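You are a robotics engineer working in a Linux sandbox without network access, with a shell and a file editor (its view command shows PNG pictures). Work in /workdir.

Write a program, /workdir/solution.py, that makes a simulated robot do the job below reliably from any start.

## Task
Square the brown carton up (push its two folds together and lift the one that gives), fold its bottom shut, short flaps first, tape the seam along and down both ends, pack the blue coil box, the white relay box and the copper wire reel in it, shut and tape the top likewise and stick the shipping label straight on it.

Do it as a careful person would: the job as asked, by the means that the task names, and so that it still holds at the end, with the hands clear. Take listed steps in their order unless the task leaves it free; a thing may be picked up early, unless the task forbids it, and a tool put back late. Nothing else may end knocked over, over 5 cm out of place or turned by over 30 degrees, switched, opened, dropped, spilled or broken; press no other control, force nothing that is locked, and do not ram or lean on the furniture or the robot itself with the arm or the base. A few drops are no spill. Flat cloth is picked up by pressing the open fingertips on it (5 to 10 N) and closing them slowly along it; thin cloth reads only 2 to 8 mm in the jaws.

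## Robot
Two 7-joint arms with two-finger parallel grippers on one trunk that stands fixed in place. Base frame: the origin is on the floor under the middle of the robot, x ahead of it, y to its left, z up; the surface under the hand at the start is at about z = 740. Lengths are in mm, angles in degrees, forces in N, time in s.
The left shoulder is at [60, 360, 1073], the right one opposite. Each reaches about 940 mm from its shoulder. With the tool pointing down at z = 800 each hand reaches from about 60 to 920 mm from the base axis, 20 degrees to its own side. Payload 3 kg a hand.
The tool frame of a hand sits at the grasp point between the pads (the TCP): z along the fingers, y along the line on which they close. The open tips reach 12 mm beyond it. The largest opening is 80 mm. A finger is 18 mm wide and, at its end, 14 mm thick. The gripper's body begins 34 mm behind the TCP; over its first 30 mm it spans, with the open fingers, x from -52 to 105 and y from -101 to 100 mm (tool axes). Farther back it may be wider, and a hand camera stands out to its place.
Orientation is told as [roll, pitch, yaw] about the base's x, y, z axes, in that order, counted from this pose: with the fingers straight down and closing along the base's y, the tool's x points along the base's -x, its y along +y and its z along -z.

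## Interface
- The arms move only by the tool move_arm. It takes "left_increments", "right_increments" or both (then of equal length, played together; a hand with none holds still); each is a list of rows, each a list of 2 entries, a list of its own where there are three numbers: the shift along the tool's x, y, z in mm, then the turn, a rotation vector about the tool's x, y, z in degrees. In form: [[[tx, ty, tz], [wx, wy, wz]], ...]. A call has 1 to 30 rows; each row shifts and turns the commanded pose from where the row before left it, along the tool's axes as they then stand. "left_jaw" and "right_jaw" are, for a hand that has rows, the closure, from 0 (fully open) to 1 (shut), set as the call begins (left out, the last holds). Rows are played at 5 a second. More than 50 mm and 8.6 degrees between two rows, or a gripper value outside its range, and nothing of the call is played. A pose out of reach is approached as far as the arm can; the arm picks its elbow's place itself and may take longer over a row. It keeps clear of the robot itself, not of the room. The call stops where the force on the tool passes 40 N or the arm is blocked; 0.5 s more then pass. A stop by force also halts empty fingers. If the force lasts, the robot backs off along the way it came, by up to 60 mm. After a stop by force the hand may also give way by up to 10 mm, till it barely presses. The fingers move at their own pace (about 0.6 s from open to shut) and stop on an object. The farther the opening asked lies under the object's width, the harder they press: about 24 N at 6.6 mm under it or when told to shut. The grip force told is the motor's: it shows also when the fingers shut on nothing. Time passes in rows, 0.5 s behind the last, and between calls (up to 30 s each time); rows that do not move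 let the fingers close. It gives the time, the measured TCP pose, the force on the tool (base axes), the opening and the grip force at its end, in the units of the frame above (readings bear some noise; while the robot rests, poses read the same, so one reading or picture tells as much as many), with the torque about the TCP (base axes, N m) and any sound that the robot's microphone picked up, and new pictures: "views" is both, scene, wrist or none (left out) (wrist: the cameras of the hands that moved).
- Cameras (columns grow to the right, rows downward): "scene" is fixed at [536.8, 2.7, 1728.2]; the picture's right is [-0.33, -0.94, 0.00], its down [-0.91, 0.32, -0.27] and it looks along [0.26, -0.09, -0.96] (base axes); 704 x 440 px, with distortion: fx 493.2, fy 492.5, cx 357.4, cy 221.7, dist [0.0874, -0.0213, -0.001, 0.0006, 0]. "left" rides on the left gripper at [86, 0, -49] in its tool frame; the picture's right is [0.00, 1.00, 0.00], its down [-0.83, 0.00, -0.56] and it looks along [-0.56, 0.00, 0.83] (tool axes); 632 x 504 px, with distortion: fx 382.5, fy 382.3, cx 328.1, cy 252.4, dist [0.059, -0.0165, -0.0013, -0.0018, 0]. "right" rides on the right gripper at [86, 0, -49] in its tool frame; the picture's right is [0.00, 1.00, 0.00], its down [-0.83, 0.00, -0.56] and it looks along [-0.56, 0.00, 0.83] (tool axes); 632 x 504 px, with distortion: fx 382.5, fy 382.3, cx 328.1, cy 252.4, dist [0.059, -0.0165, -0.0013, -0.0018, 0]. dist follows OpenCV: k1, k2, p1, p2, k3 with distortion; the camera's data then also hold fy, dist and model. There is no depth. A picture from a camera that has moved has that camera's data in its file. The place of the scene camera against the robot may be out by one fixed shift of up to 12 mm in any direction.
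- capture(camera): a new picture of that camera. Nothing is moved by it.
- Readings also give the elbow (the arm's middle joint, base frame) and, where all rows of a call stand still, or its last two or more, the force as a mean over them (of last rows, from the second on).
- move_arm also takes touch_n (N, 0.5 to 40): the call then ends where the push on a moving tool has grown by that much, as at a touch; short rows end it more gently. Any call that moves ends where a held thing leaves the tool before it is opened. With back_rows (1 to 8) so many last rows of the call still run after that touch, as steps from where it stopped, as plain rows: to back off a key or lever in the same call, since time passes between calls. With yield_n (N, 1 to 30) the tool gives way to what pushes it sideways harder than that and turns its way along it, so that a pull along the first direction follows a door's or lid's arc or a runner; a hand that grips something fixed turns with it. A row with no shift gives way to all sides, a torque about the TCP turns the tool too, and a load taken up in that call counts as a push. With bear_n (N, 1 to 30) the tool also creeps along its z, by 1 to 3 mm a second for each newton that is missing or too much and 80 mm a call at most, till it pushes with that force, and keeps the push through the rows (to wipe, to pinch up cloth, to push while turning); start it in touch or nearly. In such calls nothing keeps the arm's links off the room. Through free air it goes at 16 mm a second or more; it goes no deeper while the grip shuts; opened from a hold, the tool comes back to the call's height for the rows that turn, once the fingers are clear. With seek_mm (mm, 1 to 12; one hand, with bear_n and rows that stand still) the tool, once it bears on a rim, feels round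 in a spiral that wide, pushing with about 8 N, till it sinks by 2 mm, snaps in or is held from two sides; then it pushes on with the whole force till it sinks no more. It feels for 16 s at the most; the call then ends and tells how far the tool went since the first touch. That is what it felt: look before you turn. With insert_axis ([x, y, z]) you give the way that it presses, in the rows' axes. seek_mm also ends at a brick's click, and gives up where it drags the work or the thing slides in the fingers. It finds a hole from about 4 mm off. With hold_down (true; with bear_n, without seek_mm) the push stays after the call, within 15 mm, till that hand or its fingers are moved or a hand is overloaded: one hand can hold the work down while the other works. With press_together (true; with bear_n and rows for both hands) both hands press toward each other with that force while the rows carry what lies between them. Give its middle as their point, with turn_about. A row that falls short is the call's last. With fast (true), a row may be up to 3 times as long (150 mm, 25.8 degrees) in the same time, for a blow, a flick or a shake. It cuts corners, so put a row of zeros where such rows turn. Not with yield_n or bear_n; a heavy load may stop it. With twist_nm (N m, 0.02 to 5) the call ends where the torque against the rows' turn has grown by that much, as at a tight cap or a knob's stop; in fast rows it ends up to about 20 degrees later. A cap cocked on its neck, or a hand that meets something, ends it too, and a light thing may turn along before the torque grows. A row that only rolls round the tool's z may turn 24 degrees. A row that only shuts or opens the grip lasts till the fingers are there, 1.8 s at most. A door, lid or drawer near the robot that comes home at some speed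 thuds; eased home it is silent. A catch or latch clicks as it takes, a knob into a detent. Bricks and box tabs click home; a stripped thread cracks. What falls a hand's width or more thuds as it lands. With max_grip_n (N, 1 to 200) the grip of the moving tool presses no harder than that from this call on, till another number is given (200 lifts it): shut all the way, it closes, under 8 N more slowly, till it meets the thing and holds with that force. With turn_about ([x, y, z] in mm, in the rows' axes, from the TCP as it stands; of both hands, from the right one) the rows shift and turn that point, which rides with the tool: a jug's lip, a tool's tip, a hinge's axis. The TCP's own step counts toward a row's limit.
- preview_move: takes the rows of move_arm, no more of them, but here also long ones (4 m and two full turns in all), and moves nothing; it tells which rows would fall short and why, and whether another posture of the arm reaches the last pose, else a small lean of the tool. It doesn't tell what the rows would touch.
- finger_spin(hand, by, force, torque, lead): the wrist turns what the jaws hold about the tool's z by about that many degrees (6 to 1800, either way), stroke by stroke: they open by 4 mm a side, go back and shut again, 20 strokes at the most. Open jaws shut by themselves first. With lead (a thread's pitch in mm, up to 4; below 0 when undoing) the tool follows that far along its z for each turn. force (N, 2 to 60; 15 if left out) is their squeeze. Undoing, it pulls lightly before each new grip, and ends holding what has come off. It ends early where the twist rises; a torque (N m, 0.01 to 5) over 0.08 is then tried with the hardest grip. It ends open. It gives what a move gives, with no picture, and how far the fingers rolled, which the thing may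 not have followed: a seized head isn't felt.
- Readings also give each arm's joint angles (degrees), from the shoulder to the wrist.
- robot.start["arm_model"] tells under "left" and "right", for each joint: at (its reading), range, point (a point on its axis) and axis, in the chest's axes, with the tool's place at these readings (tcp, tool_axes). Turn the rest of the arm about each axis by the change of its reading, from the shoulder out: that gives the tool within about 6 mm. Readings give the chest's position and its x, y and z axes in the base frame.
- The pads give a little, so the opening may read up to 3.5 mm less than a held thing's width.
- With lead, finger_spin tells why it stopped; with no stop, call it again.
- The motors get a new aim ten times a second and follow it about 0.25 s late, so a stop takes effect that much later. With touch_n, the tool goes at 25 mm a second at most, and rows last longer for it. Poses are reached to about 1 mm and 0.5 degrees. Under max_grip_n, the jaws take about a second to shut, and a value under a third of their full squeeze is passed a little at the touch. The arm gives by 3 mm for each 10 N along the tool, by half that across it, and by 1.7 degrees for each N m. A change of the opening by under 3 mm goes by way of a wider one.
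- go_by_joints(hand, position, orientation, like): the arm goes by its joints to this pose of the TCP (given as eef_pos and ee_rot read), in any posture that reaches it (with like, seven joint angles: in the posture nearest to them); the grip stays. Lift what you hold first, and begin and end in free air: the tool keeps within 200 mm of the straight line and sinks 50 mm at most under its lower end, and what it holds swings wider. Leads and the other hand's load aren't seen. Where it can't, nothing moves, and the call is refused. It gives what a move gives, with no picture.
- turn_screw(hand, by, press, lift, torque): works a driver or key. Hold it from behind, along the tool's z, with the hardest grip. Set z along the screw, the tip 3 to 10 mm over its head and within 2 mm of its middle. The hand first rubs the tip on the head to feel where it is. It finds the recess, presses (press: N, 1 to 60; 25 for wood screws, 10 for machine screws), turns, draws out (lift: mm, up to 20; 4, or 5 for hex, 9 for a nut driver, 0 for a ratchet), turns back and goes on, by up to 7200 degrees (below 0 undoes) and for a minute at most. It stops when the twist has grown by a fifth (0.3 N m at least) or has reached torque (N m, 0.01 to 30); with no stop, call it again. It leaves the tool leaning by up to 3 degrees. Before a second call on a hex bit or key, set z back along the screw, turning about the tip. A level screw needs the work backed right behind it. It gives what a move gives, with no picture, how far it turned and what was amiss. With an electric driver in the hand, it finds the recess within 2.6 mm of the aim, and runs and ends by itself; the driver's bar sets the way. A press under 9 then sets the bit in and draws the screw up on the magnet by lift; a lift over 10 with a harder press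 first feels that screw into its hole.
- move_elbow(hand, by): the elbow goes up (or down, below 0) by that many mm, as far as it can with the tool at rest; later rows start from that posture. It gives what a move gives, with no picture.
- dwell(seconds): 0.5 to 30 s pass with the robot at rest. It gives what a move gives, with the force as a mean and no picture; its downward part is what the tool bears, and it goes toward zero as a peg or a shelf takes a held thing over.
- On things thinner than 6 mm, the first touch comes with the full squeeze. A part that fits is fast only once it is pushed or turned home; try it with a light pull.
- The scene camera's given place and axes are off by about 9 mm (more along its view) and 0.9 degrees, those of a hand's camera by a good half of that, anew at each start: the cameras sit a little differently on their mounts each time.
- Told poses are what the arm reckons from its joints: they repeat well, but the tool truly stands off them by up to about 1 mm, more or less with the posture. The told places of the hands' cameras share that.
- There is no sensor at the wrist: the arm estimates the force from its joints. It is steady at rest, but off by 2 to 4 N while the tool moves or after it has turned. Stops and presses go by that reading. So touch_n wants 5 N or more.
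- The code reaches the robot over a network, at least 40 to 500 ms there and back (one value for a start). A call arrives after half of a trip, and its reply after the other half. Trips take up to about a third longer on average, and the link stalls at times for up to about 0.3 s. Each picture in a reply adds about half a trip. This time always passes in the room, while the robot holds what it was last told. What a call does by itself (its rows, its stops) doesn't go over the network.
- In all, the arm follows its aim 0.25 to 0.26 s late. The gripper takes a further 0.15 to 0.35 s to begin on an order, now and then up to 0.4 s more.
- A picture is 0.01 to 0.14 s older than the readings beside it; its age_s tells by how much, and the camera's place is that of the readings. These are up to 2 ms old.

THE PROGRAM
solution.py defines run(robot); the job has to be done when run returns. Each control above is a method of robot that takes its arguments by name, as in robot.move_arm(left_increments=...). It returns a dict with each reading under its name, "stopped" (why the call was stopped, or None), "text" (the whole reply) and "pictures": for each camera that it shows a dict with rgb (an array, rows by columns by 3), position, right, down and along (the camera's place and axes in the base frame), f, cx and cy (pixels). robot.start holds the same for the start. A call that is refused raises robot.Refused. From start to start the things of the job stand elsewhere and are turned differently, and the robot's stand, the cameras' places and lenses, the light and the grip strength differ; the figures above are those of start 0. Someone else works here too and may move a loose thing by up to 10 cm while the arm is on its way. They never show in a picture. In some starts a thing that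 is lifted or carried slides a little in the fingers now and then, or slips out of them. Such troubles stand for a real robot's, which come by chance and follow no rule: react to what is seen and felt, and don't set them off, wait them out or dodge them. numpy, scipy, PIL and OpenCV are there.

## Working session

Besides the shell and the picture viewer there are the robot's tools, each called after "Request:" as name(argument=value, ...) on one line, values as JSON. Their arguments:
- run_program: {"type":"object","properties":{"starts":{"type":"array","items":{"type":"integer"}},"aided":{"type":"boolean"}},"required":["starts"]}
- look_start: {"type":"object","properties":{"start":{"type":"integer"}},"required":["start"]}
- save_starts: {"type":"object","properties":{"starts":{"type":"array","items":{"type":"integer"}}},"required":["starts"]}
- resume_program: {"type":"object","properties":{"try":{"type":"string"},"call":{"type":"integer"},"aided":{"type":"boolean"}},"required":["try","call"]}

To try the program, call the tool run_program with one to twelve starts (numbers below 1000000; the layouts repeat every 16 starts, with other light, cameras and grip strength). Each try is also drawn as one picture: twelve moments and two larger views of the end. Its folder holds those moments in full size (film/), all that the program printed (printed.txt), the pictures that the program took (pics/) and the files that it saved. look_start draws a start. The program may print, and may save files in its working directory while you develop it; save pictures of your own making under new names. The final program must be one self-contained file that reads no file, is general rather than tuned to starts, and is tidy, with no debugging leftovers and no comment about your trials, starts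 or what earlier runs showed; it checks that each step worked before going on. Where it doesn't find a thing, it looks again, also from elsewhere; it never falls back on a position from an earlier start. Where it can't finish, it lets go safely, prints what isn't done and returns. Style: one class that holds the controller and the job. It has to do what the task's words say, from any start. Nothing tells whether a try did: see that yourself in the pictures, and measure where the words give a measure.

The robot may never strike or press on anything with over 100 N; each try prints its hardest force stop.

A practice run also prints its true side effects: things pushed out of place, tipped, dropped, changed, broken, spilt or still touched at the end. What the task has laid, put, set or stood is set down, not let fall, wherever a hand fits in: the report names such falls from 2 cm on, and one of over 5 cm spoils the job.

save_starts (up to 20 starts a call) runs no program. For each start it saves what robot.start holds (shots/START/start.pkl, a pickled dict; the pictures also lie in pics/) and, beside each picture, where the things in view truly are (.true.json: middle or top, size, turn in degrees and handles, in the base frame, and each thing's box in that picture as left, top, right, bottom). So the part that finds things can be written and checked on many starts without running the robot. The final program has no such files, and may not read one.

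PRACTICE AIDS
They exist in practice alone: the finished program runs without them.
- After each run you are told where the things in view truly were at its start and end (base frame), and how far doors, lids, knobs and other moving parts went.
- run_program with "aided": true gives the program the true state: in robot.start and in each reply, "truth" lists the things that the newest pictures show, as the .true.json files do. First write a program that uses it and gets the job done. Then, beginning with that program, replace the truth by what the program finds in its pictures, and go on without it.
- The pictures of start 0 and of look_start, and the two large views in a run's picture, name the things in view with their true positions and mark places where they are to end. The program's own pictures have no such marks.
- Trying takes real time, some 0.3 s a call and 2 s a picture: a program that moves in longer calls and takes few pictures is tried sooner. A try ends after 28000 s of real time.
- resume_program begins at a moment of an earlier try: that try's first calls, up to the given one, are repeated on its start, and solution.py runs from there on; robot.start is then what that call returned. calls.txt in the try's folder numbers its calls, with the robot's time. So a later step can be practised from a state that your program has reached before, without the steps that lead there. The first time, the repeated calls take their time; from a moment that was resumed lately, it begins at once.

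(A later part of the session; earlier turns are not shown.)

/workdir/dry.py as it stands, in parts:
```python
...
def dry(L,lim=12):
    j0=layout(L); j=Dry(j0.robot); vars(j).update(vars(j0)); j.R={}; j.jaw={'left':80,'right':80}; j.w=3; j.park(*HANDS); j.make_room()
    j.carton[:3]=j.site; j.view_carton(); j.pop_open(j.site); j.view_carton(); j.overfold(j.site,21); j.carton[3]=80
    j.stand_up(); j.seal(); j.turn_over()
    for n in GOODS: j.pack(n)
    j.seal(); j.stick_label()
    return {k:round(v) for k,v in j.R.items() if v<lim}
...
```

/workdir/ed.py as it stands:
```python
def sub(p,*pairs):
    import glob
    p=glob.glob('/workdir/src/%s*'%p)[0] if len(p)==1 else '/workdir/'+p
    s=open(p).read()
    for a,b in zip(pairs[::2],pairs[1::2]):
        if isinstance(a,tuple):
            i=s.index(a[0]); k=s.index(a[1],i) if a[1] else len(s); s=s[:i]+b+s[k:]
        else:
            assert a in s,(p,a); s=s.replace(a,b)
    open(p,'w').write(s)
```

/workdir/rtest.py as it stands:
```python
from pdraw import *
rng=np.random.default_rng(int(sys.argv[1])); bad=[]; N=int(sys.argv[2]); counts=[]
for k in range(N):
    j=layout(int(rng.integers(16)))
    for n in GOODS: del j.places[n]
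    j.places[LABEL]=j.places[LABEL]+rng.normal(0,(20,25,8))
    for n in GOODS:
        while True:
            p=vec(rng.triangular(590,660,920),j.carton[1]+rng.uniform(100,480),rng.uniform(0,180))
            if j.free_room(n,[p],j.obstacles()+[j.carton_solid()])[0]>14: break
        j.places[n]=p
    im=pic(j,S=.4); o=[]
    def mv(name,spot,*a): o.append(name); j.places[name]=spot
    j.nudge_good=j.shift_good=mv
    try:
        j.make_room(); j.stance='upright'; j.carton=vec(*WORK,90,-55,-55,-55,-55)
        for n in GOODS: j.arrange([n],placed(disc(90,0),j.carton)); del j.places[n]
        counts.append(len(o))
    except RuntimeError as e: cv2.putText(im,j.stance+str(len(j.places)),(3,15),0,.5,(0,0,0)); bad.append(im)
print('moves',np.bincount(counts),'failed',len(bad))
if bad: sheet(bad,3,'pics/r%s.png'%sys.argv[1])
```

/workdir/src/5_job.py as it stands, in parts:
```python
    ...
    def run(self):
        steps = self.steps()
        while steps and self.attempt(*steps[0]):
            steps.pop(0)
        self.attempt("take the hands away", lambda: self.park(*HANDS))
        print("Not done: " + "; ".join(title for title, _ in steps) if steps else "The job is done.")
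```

```bash
cd /workdir; ./show.py 051
```

```text
--- 051_start0
== 0 find the things call 0 t 0.0 cpu 0
== 1 make room call 4 t 16.4 cpu 18
4 site [618 -110 8] room 26 spare 35 table (array([548., -860]), array([1020., 500])) clutter 8
 30 102.8 shift_good>set_down l[723 167 773] e1.6 F[0 0 2] w44.7 STOP stopped in row 5 (left hand): the force on the tool changed by as much as was asked; the commanded p
== 2 square the up call 33 t 107.9 cpu 25
 45 144.8 square_up>pop_open r[657 -350 862] e21.5 F[4 -36 11] w56.1
 46 146.3 square_up>pop_open l[603 23 755] e13.4 F[-6 27 3] w55.5
 47 147.6 square_up>pop_open r[657 -346 866] e45.7 F[-1 0 1] w56.1 STOP stopped in row 3 (right hand): the force on the tool passed its limit at 45 N (the readings are from
Trying to square the up: stopped in row 3 (right hand): the force on the tool passed its limit at 45 N (the readings are from after the stop); the commanded pose is now the measured one
 66 201.4 square_up>overfold l[602 24 755] e22.2 F[2 1 -1] w55.8 r[640 -226 898] e45.9 F[0 -5 0] w54.6 STOP stopped in row 4 (right hand): the force on the tool passed its limit at 40 N (the readings are from
Trying to square the up: stopped in row 4 (right hand): the force on the tool passed its limit at 40 N (the readings are from after the stop); the commanded pose is now the measured one
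 71 213.9 square_up>overfold l[594 100 754] e1.7 F[2 1 0] w55.8 r[644 -262 817] e0.4 F[2 -2 1] w49.8 STOP stopped in row 3 (left hand): the force on the tool passed its limit at 40 N (the readings are from
Trying to square the up: stopped in row 3 (left hand): the force on the tool passed its limit at 40 N (the readings are from after the stop); the commanded pose is now the measured one
84 lying srl [571 42 5 31 0 0 0 0] sc0.44 sh0.14 err [-41.8 72.8 -3.2] bbf=0 btf=0 fbf=0 ftf=0 lbf=0 ltf=0 lw=78 rbf=0 rtf=0
84 lying srl [597 16 48 51 0 0 0 0] sc0.47 sh0.12 err [-15.9 47.4 40.3] bbf=0 btf=0 fbf=0 ftf=0 lbf=0 ltf=0 lw=78 rbf=0 rtf=0
Trying to square the up: the isn't seen lying
== -1 take the hands away call 86 t 254.7 cpu 28
Not done: square the up; stand it up; shut and tape the bott
--- 051_start13
== 0 find the things call 0 t 0.0 cpu 0
== 1 make room call 4 t 15.7 cpu 19
4 site [670 -170 16] room 12 spare 24 table (array([600., -860]), array([1020., 396])) clutter 4
Trying to make room: the blue has moved
20 site [670 -170 16] room 12 spare 24 table (array([600., -860]), array([1020., 396])) clutter 4
Trying to make room: there is no room to arrange the goods
22 site [670 -170 16] room 12 spare 24 table (array([600., -860]), array([1020., 396])) clutter 4
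Trying to make room: there is no room to arrange the goods
24 site [670 -170 16] room 12 spare 24 table (array([600., -860]), array([1020., 396])) clutter 4
Trying to make room: there is no room to arrange the goods
== -1 take the hands away call 26 t 147.4 cpu 90
Not done: make room; square the up; stand it up; shut and ta
--- 051_start4
== 0 find the things call 0 t 0.0 cpu 0
== 1 make room call 4 t 15.8 cpu 18
4 site [678 -155 16] room 13 spare 29 table (array([548., -860]), array([1020., 348])) clutter 6
 21 81.1 set_down>rise r[739 -107 871] e1.0 F[-1 0 1] w0.0 T-0.08 el1215 STOP stopped in row 3 (right hand): the held thing left the tool; the commanded pose is now the measured
Trying to make room: stopped in row 3 (right hand): the held thing left the tool; the commanded pose is now the measured one
23 site [678 -155 16] room 13 spare 29 table (array([548., -860]), array([1020., 348])) clutter 6
 42 132.2 shift_good>set_down l[722 164 774] e3.0 F[0 0 0] w44.5 STOP stopped in row 5 (left hand): the force on the tool changed by as much as was asked; the commanded p
== 2 square the up call 45 t 136.6 cpu 37
72 lying srl [645 -29 15 2 0 0 0 0] sc0.44 sh0.31 err [-37.4 138.2 -0.1] bbf=0 btf=0 fbf=0 lbf=0 ltf=0 lw=77 rbf=0 rtf=0
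72 lying srl [655 -135 62 50 0 0 0 0] sc0.47 sh0.06 err [-27.3 32.1 47] bbf=0 btf=0 fbf=0 lbf=0 ltf=0 lw=77 rbf=0 rtf=0
Trying to square the up: the isn't seen lying
75 lying srl [645 -30 15 5 0 0 0 0] sc0.44 sh0.30 err [-37.2 136.6 -0.3] bbf=0 btf=0 fbf=0 lbf=0 ltf=0 lw=77 rbf=0 rtf=0
75 lying srl [655 -132 61 50 0 0 0 0] sc0.47 sh0.07 err [-26.5 35.1 46.2] bbf=0 btf=0 fbf=0 lbf=0 ltf=0 lw=77 rbf=0 rtf=0
Trying to square the up: the isn't seen lying
78 lying srl [645 -29 15 2 0 0 0 0] sc0.44 sh0.31 err [-37.5 138.4 -0.1] bbf=0 btf=0 fbf=0 lbf=0 ltf=0 lw=77 rbf=0 rtf=0
78 lying srl [655 -133 61 50 0 0 0 0] sc0.47 sh0.06 err [-26.8 34.1 46.3] bbf=0 btf=0 fbf=0 lbf=0 ltf=0 lw=77 rbf=0 rtf=0
Trying to square the up: the isn't seen lying
81 lying srl [645 -29 15 2 0 0 0 0] sc0.44 sh0.32 err [-37.4 138.4 -0.1] bbf=0 btf=0 fbf=0 lbf=0 ltf=0 lw=77 rbf=0 rtf=0
81 lying srl [654 -133 61 50 0 0 0 0] sc0.47 sh0.06 err [-27.6 33.6 46.3] bbf=0 btf=0 fbf=0 lbf=0 ltf=0 lw=77 rbf=0 rtf=0
Trying to square the up: the isn't seen lying
== -1 take the hands away call 83 t 221.4 cpu 42
Not done: square the up; stand it up; shut and tape the bott
--- 051_start6
== 0 find the things call 0 t 0.0 cpu 0
== 1 make room call 4 t 16.6 cpu 17
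4 site [622 -215 8] room 5 spare 15 table (array([552., -860]), array([1020., 396])) clutter 3
== 2 square the up call 23 t 73.7 cpu 20
== 3 stand it up call 50 t 155.2 cpu 22
 51 161.7 stand_up>tumble l[591 -106 858] e1.1 F[-2 0 0] w43.9 LIM5=-159 r[631 -395 857] e2.2 F[0 -1 -1] w43.9 LIM7=-205
 52 163.7 stand_up>tumble l[594 -125 859] e3.5 F[-5 11 5] w43.5 LIM5=-156 r[628 -379 858] e7.4 F[2 -12 2] w44.0 LIM7=-205
== -1 take the hands away call 57 t 177.3 cpu 22
Not done: shut and tape the bottom; turn it over; pack the b
```

```bash
cd /workdir
./show.py 051_start0 -a 33-72 | cut -c1-170 | sed 's/square_up>//'; ./show.py 051_start13 -a 14-20 | cut -c1-170;  ./show.py 051_start4 -a 14-23 | cut -c1-170
```

```text
--- 051_start0
 33 107.9 shift_good>rise l[749 182 960] e0.7 F[0 1 0] w66.6
== 2 square the up call 33 t 107.9 cpu 25
 34 112.3 view_l[607 81 1101] e0.4 F[0 0 -2] w66.6 r[608 -322 1100] e1.7 F[0 -6 1] w80.1 PIC
 lying srl [741 -121 0 2 0 0 0 0] sc0.95 sh0.99 err [0.9 -1.2 -0.4] bbf=0 btf=0 fbf=0 lbf=0 ltf=0 lw=2 rtf=0
 35 117.7 drag_carton>drag r[743 -198 788] e3.6 F[2 -2 0] w80.1
 36 119.6 drag_carton>drag r[741 -196 764] e7.4 F[-3 -4 13] w80.1
 37 122.6 drag_carton>drag r[632 -184 764] e7.8 F[5 -2 14] w80.1
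 38 124.5 drag_carton>drag r[628 -183 924] e1.0 F[0 -4 -1] w80.1
 39 127.2 view_l[607 81 1101] e0.4 F[1 0 -1] w66.6 r[607 -320 1102] e1.5 F[0 -7 2] w80.1 PIC
 lying srl [621 -110 9 2 0 0 0 0] sc0.93 sh0.99 err [0.6 -0.6 -0.3] bbf=0 btf=0 fbf=0 ftf=0 lbf=0 ltf=0 lw=2 rtf=0
 40 133.8 pop_open l[600 20 777] e0.8 F[1 -1 -1] w55.8 r[663 -387 779] e1.5 F[0 1 1] w56.1
 41 135.3 pop_open l[601 18 754] e0.5 F[1 0 0] w55.8 r[662 -385 755] e1.4 F[0 0 0] w56.1
 42 137.6 pop_open l[605 7 753] e10.3 F[-6 24 6] w55.5 r[660 -376 756] e12.2 F[4 -19 0] w56.1
 43 139.8 pop_open r[660 -375 782] e11.0 F[4 -18 2] w56.1
 44 141.7 pop_open l[604 10 753] e6.3 F[-2 14 2] w55.5 r[660 -370 802] e9.2 F[3 -15 2] w56.1
 45 144.8 pop_open r[657 -350 862] e21.5 F[4 -36 11] w56.1
 46 146.3 pop_open l[603 23 755] e13.4 F[-6 27 3] w55.5
 47 147.6 pop_open r[657 -346 866] e45.7 F[-1 0 1] w56.1 STOP stopped in row 3 (right hand): the force on the tool passed its limit at 45 N (the readings are fr
Trying to square the up: stopped in row 3 (right hand): the force on the tool passed its limit at 45 N (the readings are from after the stop); the commanded pose is now t
 48 149.9 let_go>rise l[604 17 999] e7.5 F[1 -1 -2] w55.8
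 49 151.5 let_go>rise r[658 -348 1000] e2.0 F[0 1 -1] w56.1
 50 156.6 view_l[610 86 1102] e5.6 F[1 0 0] w55.8 r[607 -323 1101] e1.7 F[0 -3 1] w56.1 PIC
 lying srl [621 -100 8 2 0 0 0 0] sc0.94 sh0.99 err [0.2 -1.2 0] bbf=0 btf=0 fbf=0 ftf=0 lbf=0 ltf=0 lw=2 rtf=0
 51 163.4 pop_open l[602 28 777] e1.4 F[1 0 -1] w55.8 r[660 -379 778] e0.8 F[0 4 -1] w56.1
 52 164.9 pop_open l[602 27 754] e1.2 F[1 0 -1] w55.8 r[660 -376 754] e0.7 F[-2 2 1] w56.1
 53 167.1 pop_open l[606 16 754] e9.8 F[-6 24 5] w55.8 r[658 -368 755] e12.6 F[2 -21 2] w56.1
 54 169.4 pop_open r[658 -366 781] e10.4 F[2 -16 2] w56.1
 55 171.3 pop_open l[605 18 753] e4.5 F[-2 10 1] w55.8 r[657 -359 801] e6.3 F[2 -11 2] w56.1
 56 174.3 pop_open r[653 -326 857] e5.4 F[0 -6 5] w56.1
 57 175.8 pop_open l[604 22 755] e2.6 F[0 5 -3] w55.8
 58 178.6 pop_open r[649 -296 879] e3.3 F[-2 0 2] w56.1
 59 181.9 pop_open r[660 -377 803] e0.5 F[0 3 0] w56.1
 60 183.9 pop_open l[599 49 930] e0.8 F[1 0 -1] w55.8 r[660 -380 933] e1.3 F[-1 4 0] w56.1
 61 189.0 view_l[607 81 1101] e0.6 F[2 0 -1] w55.8 r[607 -323 1102] e1.9 F[1 -5 0] w56.1 PIC
 lying srl [621 -105 8 21 0 0 0 0] sc0.58 sh0.98 err [0.3 -0.6 0.2] bbf=0 btf=0 ftf=0 lbf=0 ltf=0 lw=21 rtf=0
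 62 193.2 overfold l[601 29 775] e0.8 F[1 0 -2] w55.8 r[657 -349 834] e0.7 F[1 0 1] w50.1
 63 194.7 overfold l[601 27 754] e1.8 F[1 -1 -1] w55.8 r[656 -340 807] e0.5 F[1 -1 1] w50.1
 64 196.2 overfold l[603 18 754] e1.5 F[-1 5 -1] w55.5 r[653 -329 806] e3.6 F[2 -6 3] w51.0
 65 199.8 overfold l[602 20 755] e1.4 F[0 6 -3] w55.5 r[641 -238 895] e4.4 F[2 -6 4] w51.3
 66 201.4 overfold l[602 24 755] e22.2 F[2 1 -1] w55.8 r[640 -226 898] e45.9 F[0 -5 0] w54.6 STOP stopped in row 4 (right hand): the force on the tool passed it
Trying to square the up: stopped in row 4 (right hand): the force on the tool passed its limit at 40 N (the readings are from after the stop); the commanded pose is now t
 67 203.6 let_go>rise l[602 23 1000] e0.8 F[1 1 -2] w55.8
 68 205.1 let_go>rise r[640 -226 1000] e0.8 F[0 -2 2] w51.6
 69 207.9 view_l[607 81 1101] e0.7 F[0 0 -2] w55.8 r[606 -321 1101] e1.0 F[2 -6 0] w51.6 PIC
 lying srl [613 -31 8 25 0 0 0 0] sc0.86 sh0.98 err [0.8 -0.8 -0.1] bbf=0 btf=0 ftf=0 lbf=0 ltf=0 lw=25 rbf=0 rtf=0
 70 212.1 overfold l[594 103 774] e1.3 F[1 0 -1] w55.8 r[646 -270 844] e0.7 F[1 -1 0] w49.8
 71 213.9 overfold l[594 100 754] e1.7 F[2 1 0] w55.8 r[644 -262 817] e0.4 F[2 -2 1] w49.8 STOP stopped in row 3 (left hand): the force on the tool passed its l
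Trying to square the up: stopped in row 3 (left hand): the force on the tool passed its limit at 40 N (the readings are from after the stop); the commanded pose is now th
 72 216.1 let_go>rise l[594 100 1000] e0.5 F[2 0 -3] w55.8
--- 051_start13
 14 68.1 shift_good>set_down l[605 238 876] e0.7 F[1 -1 -1] w71.4 PIC
 spot reel L [659.8 269.1 0] sc0.92 sh0.94 err [0.8 -0.9 0]
 15 69.4 shift_good>rise l[605 238 960] e0.6 F[2 -1 -1] w71.4
 16 74.0 shift_good>park l[370 540 1030] e0.7 F[4 -4 -5] w71.4 PIC
 17 80.7 shift_good>pick r[827 -217 867] e1.2 F[-3 2 1] w74.1 PIC
 spot blue R [916.2 -171.7 26] sc0.77 sh0.94 err [-1.8 0.3 0]
 18 82.2 shift_good>pick r[862 -198 810] e0.9 F[-2 5 1] w74.1 PIC
 spot blue R [970.2 -181.4 24.2] sc0.66 sh0.95 err [-1.8 0.6 0.2]
Trying to make room: the blue has moved
 19 83.2 let_go>rise l[370 539 1051] e1.3 F[5 -4 -4] w71.4
 20 84.8 let_go>rise r[863 -198 1000] e1.2 F[-4 6 3] w74.1
 site [670 -170 16] room 12 spare 24 table (array([600., -860]), array([1020., 396])) clutter 4
Trying to make room: there is no room to arrange the goods
--- 051_start4
 14 64.9 shift_good>set_down l[645 284 889] e1.2 F[1 0 0] w73.7 PIC
 spot blue L [642.6 282.9 0.2] sc0.75 sh0.94 err [-1.4 -1.1 0.2]
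 15 66.1 shift_good>rise l[646 284 960] e1.0 F[2 -1 -2] w73.7
 16 69.0 shift_good>park l[370 539 1030] e1.4 F[-1 0 -2] w73.7 PIC
 17 73.1 shift_good>pick r[764 -159 870] e0.9 F[0 -1 0] w67.1 PIC
 spot white R [735.2 -102.1 -63.9] sc0.58 sh0.94 err [-1.8 -1.1 0.1]
 18 74.4 shift_good>pick r[749 -128 811] e1.7 F[0 0 2] w67.1 PIC
 spot white R [735.4 -101.6 -63.8] sc0.57 sh0.96 err [-1.6 -0.6 0.2]
 19 77.0 shift_good>pick r[739 -108 771] e1.1 F[0 0 2] w67.1
 20 79.0 pick>grip r[739 -108 772] e1.3 F[0 0 1] w44.9
 21 81.1 set_down>rise r[739 -107 871] e1.0 F[-1 0 1] w0.0 T-0.08 el1215 STOP stopped in row 3 (right hand): the held thing left the tool; the commanded pose is now the m
Trying to make room: stopped in row 3 (right hand): the held thing left the tool; the commanded pose is now the measured one
 22 81.9 let_go>rise l[371 539 1050] e1.6 F[1 -2 -3] w73.7
 23 83.3 let_go>rise r[739 -108 1000] e0.5 F[0 -1 -1] w0.0
 site [678 -155 16] room 13 spare 29 table (array([548., -860]), array([1020., 348])) clutter 6
```

View /workdir/runs/051_start0/film.png

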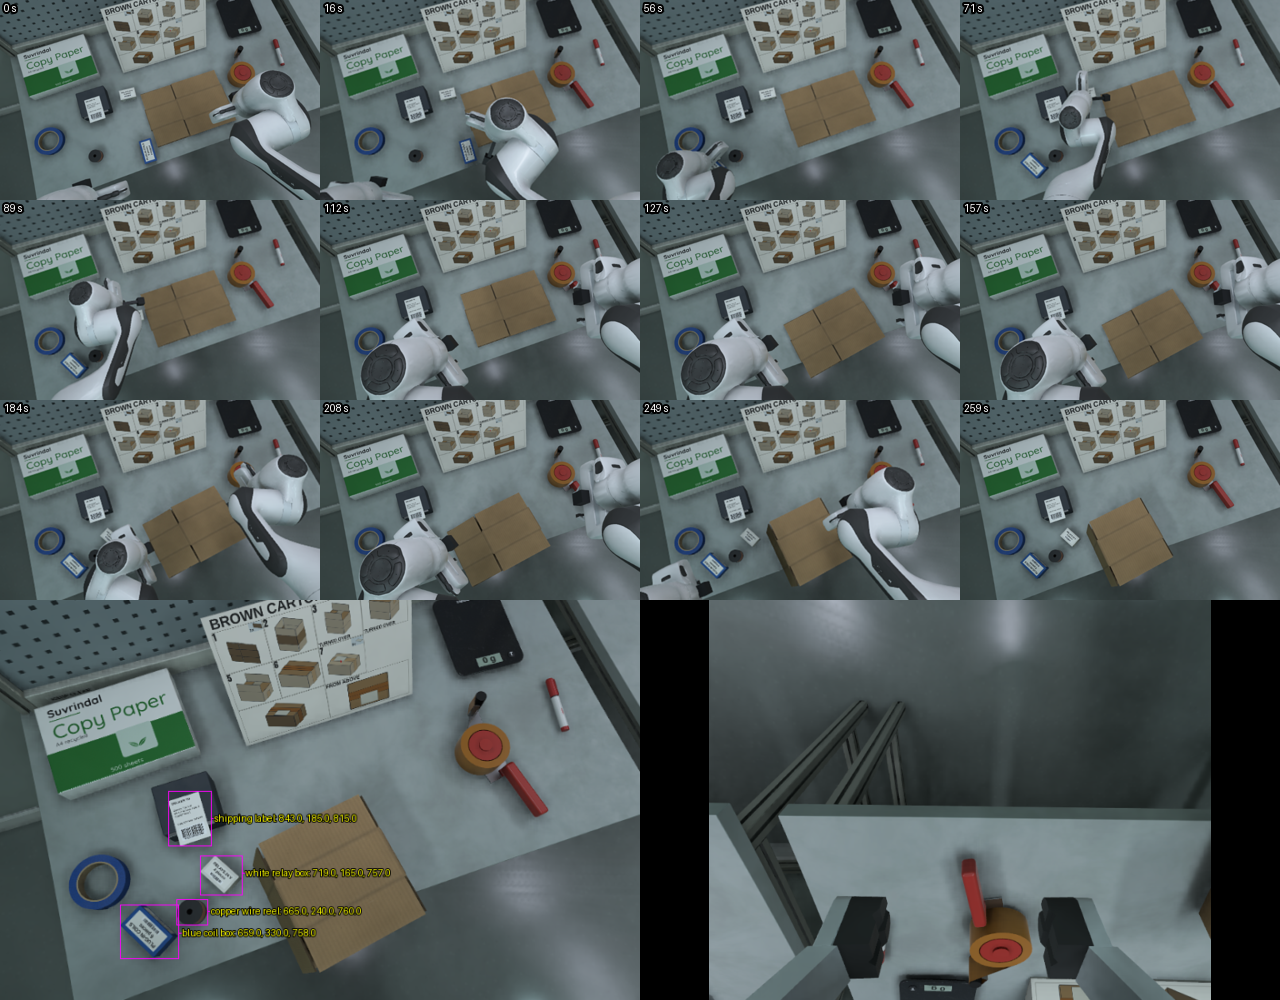

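```bash
cd /workdir; ls; wc -l src/*
```

```text
__pycache__
build.sh
ctest.py
dev.py
dry.py
ed.py
guns.json
harness.py
kin.py
last.sh
layouts.py
m.sh
mont.py
mtest.py
pall.sh
pdraw.py
pics
ptest.py
rec.py
rtest.py
runs
shots
show.py
solution.py
src
start0
t.py
tools_sheet.py
vis.py
vtest.py
  379 src/1_head.py
  137 src/2_motion.py
  382 src/3_vision.py
  205 src/4_plan.py
  515 src/5_job.py
    4 src/9_tail.py
 1622 total
```

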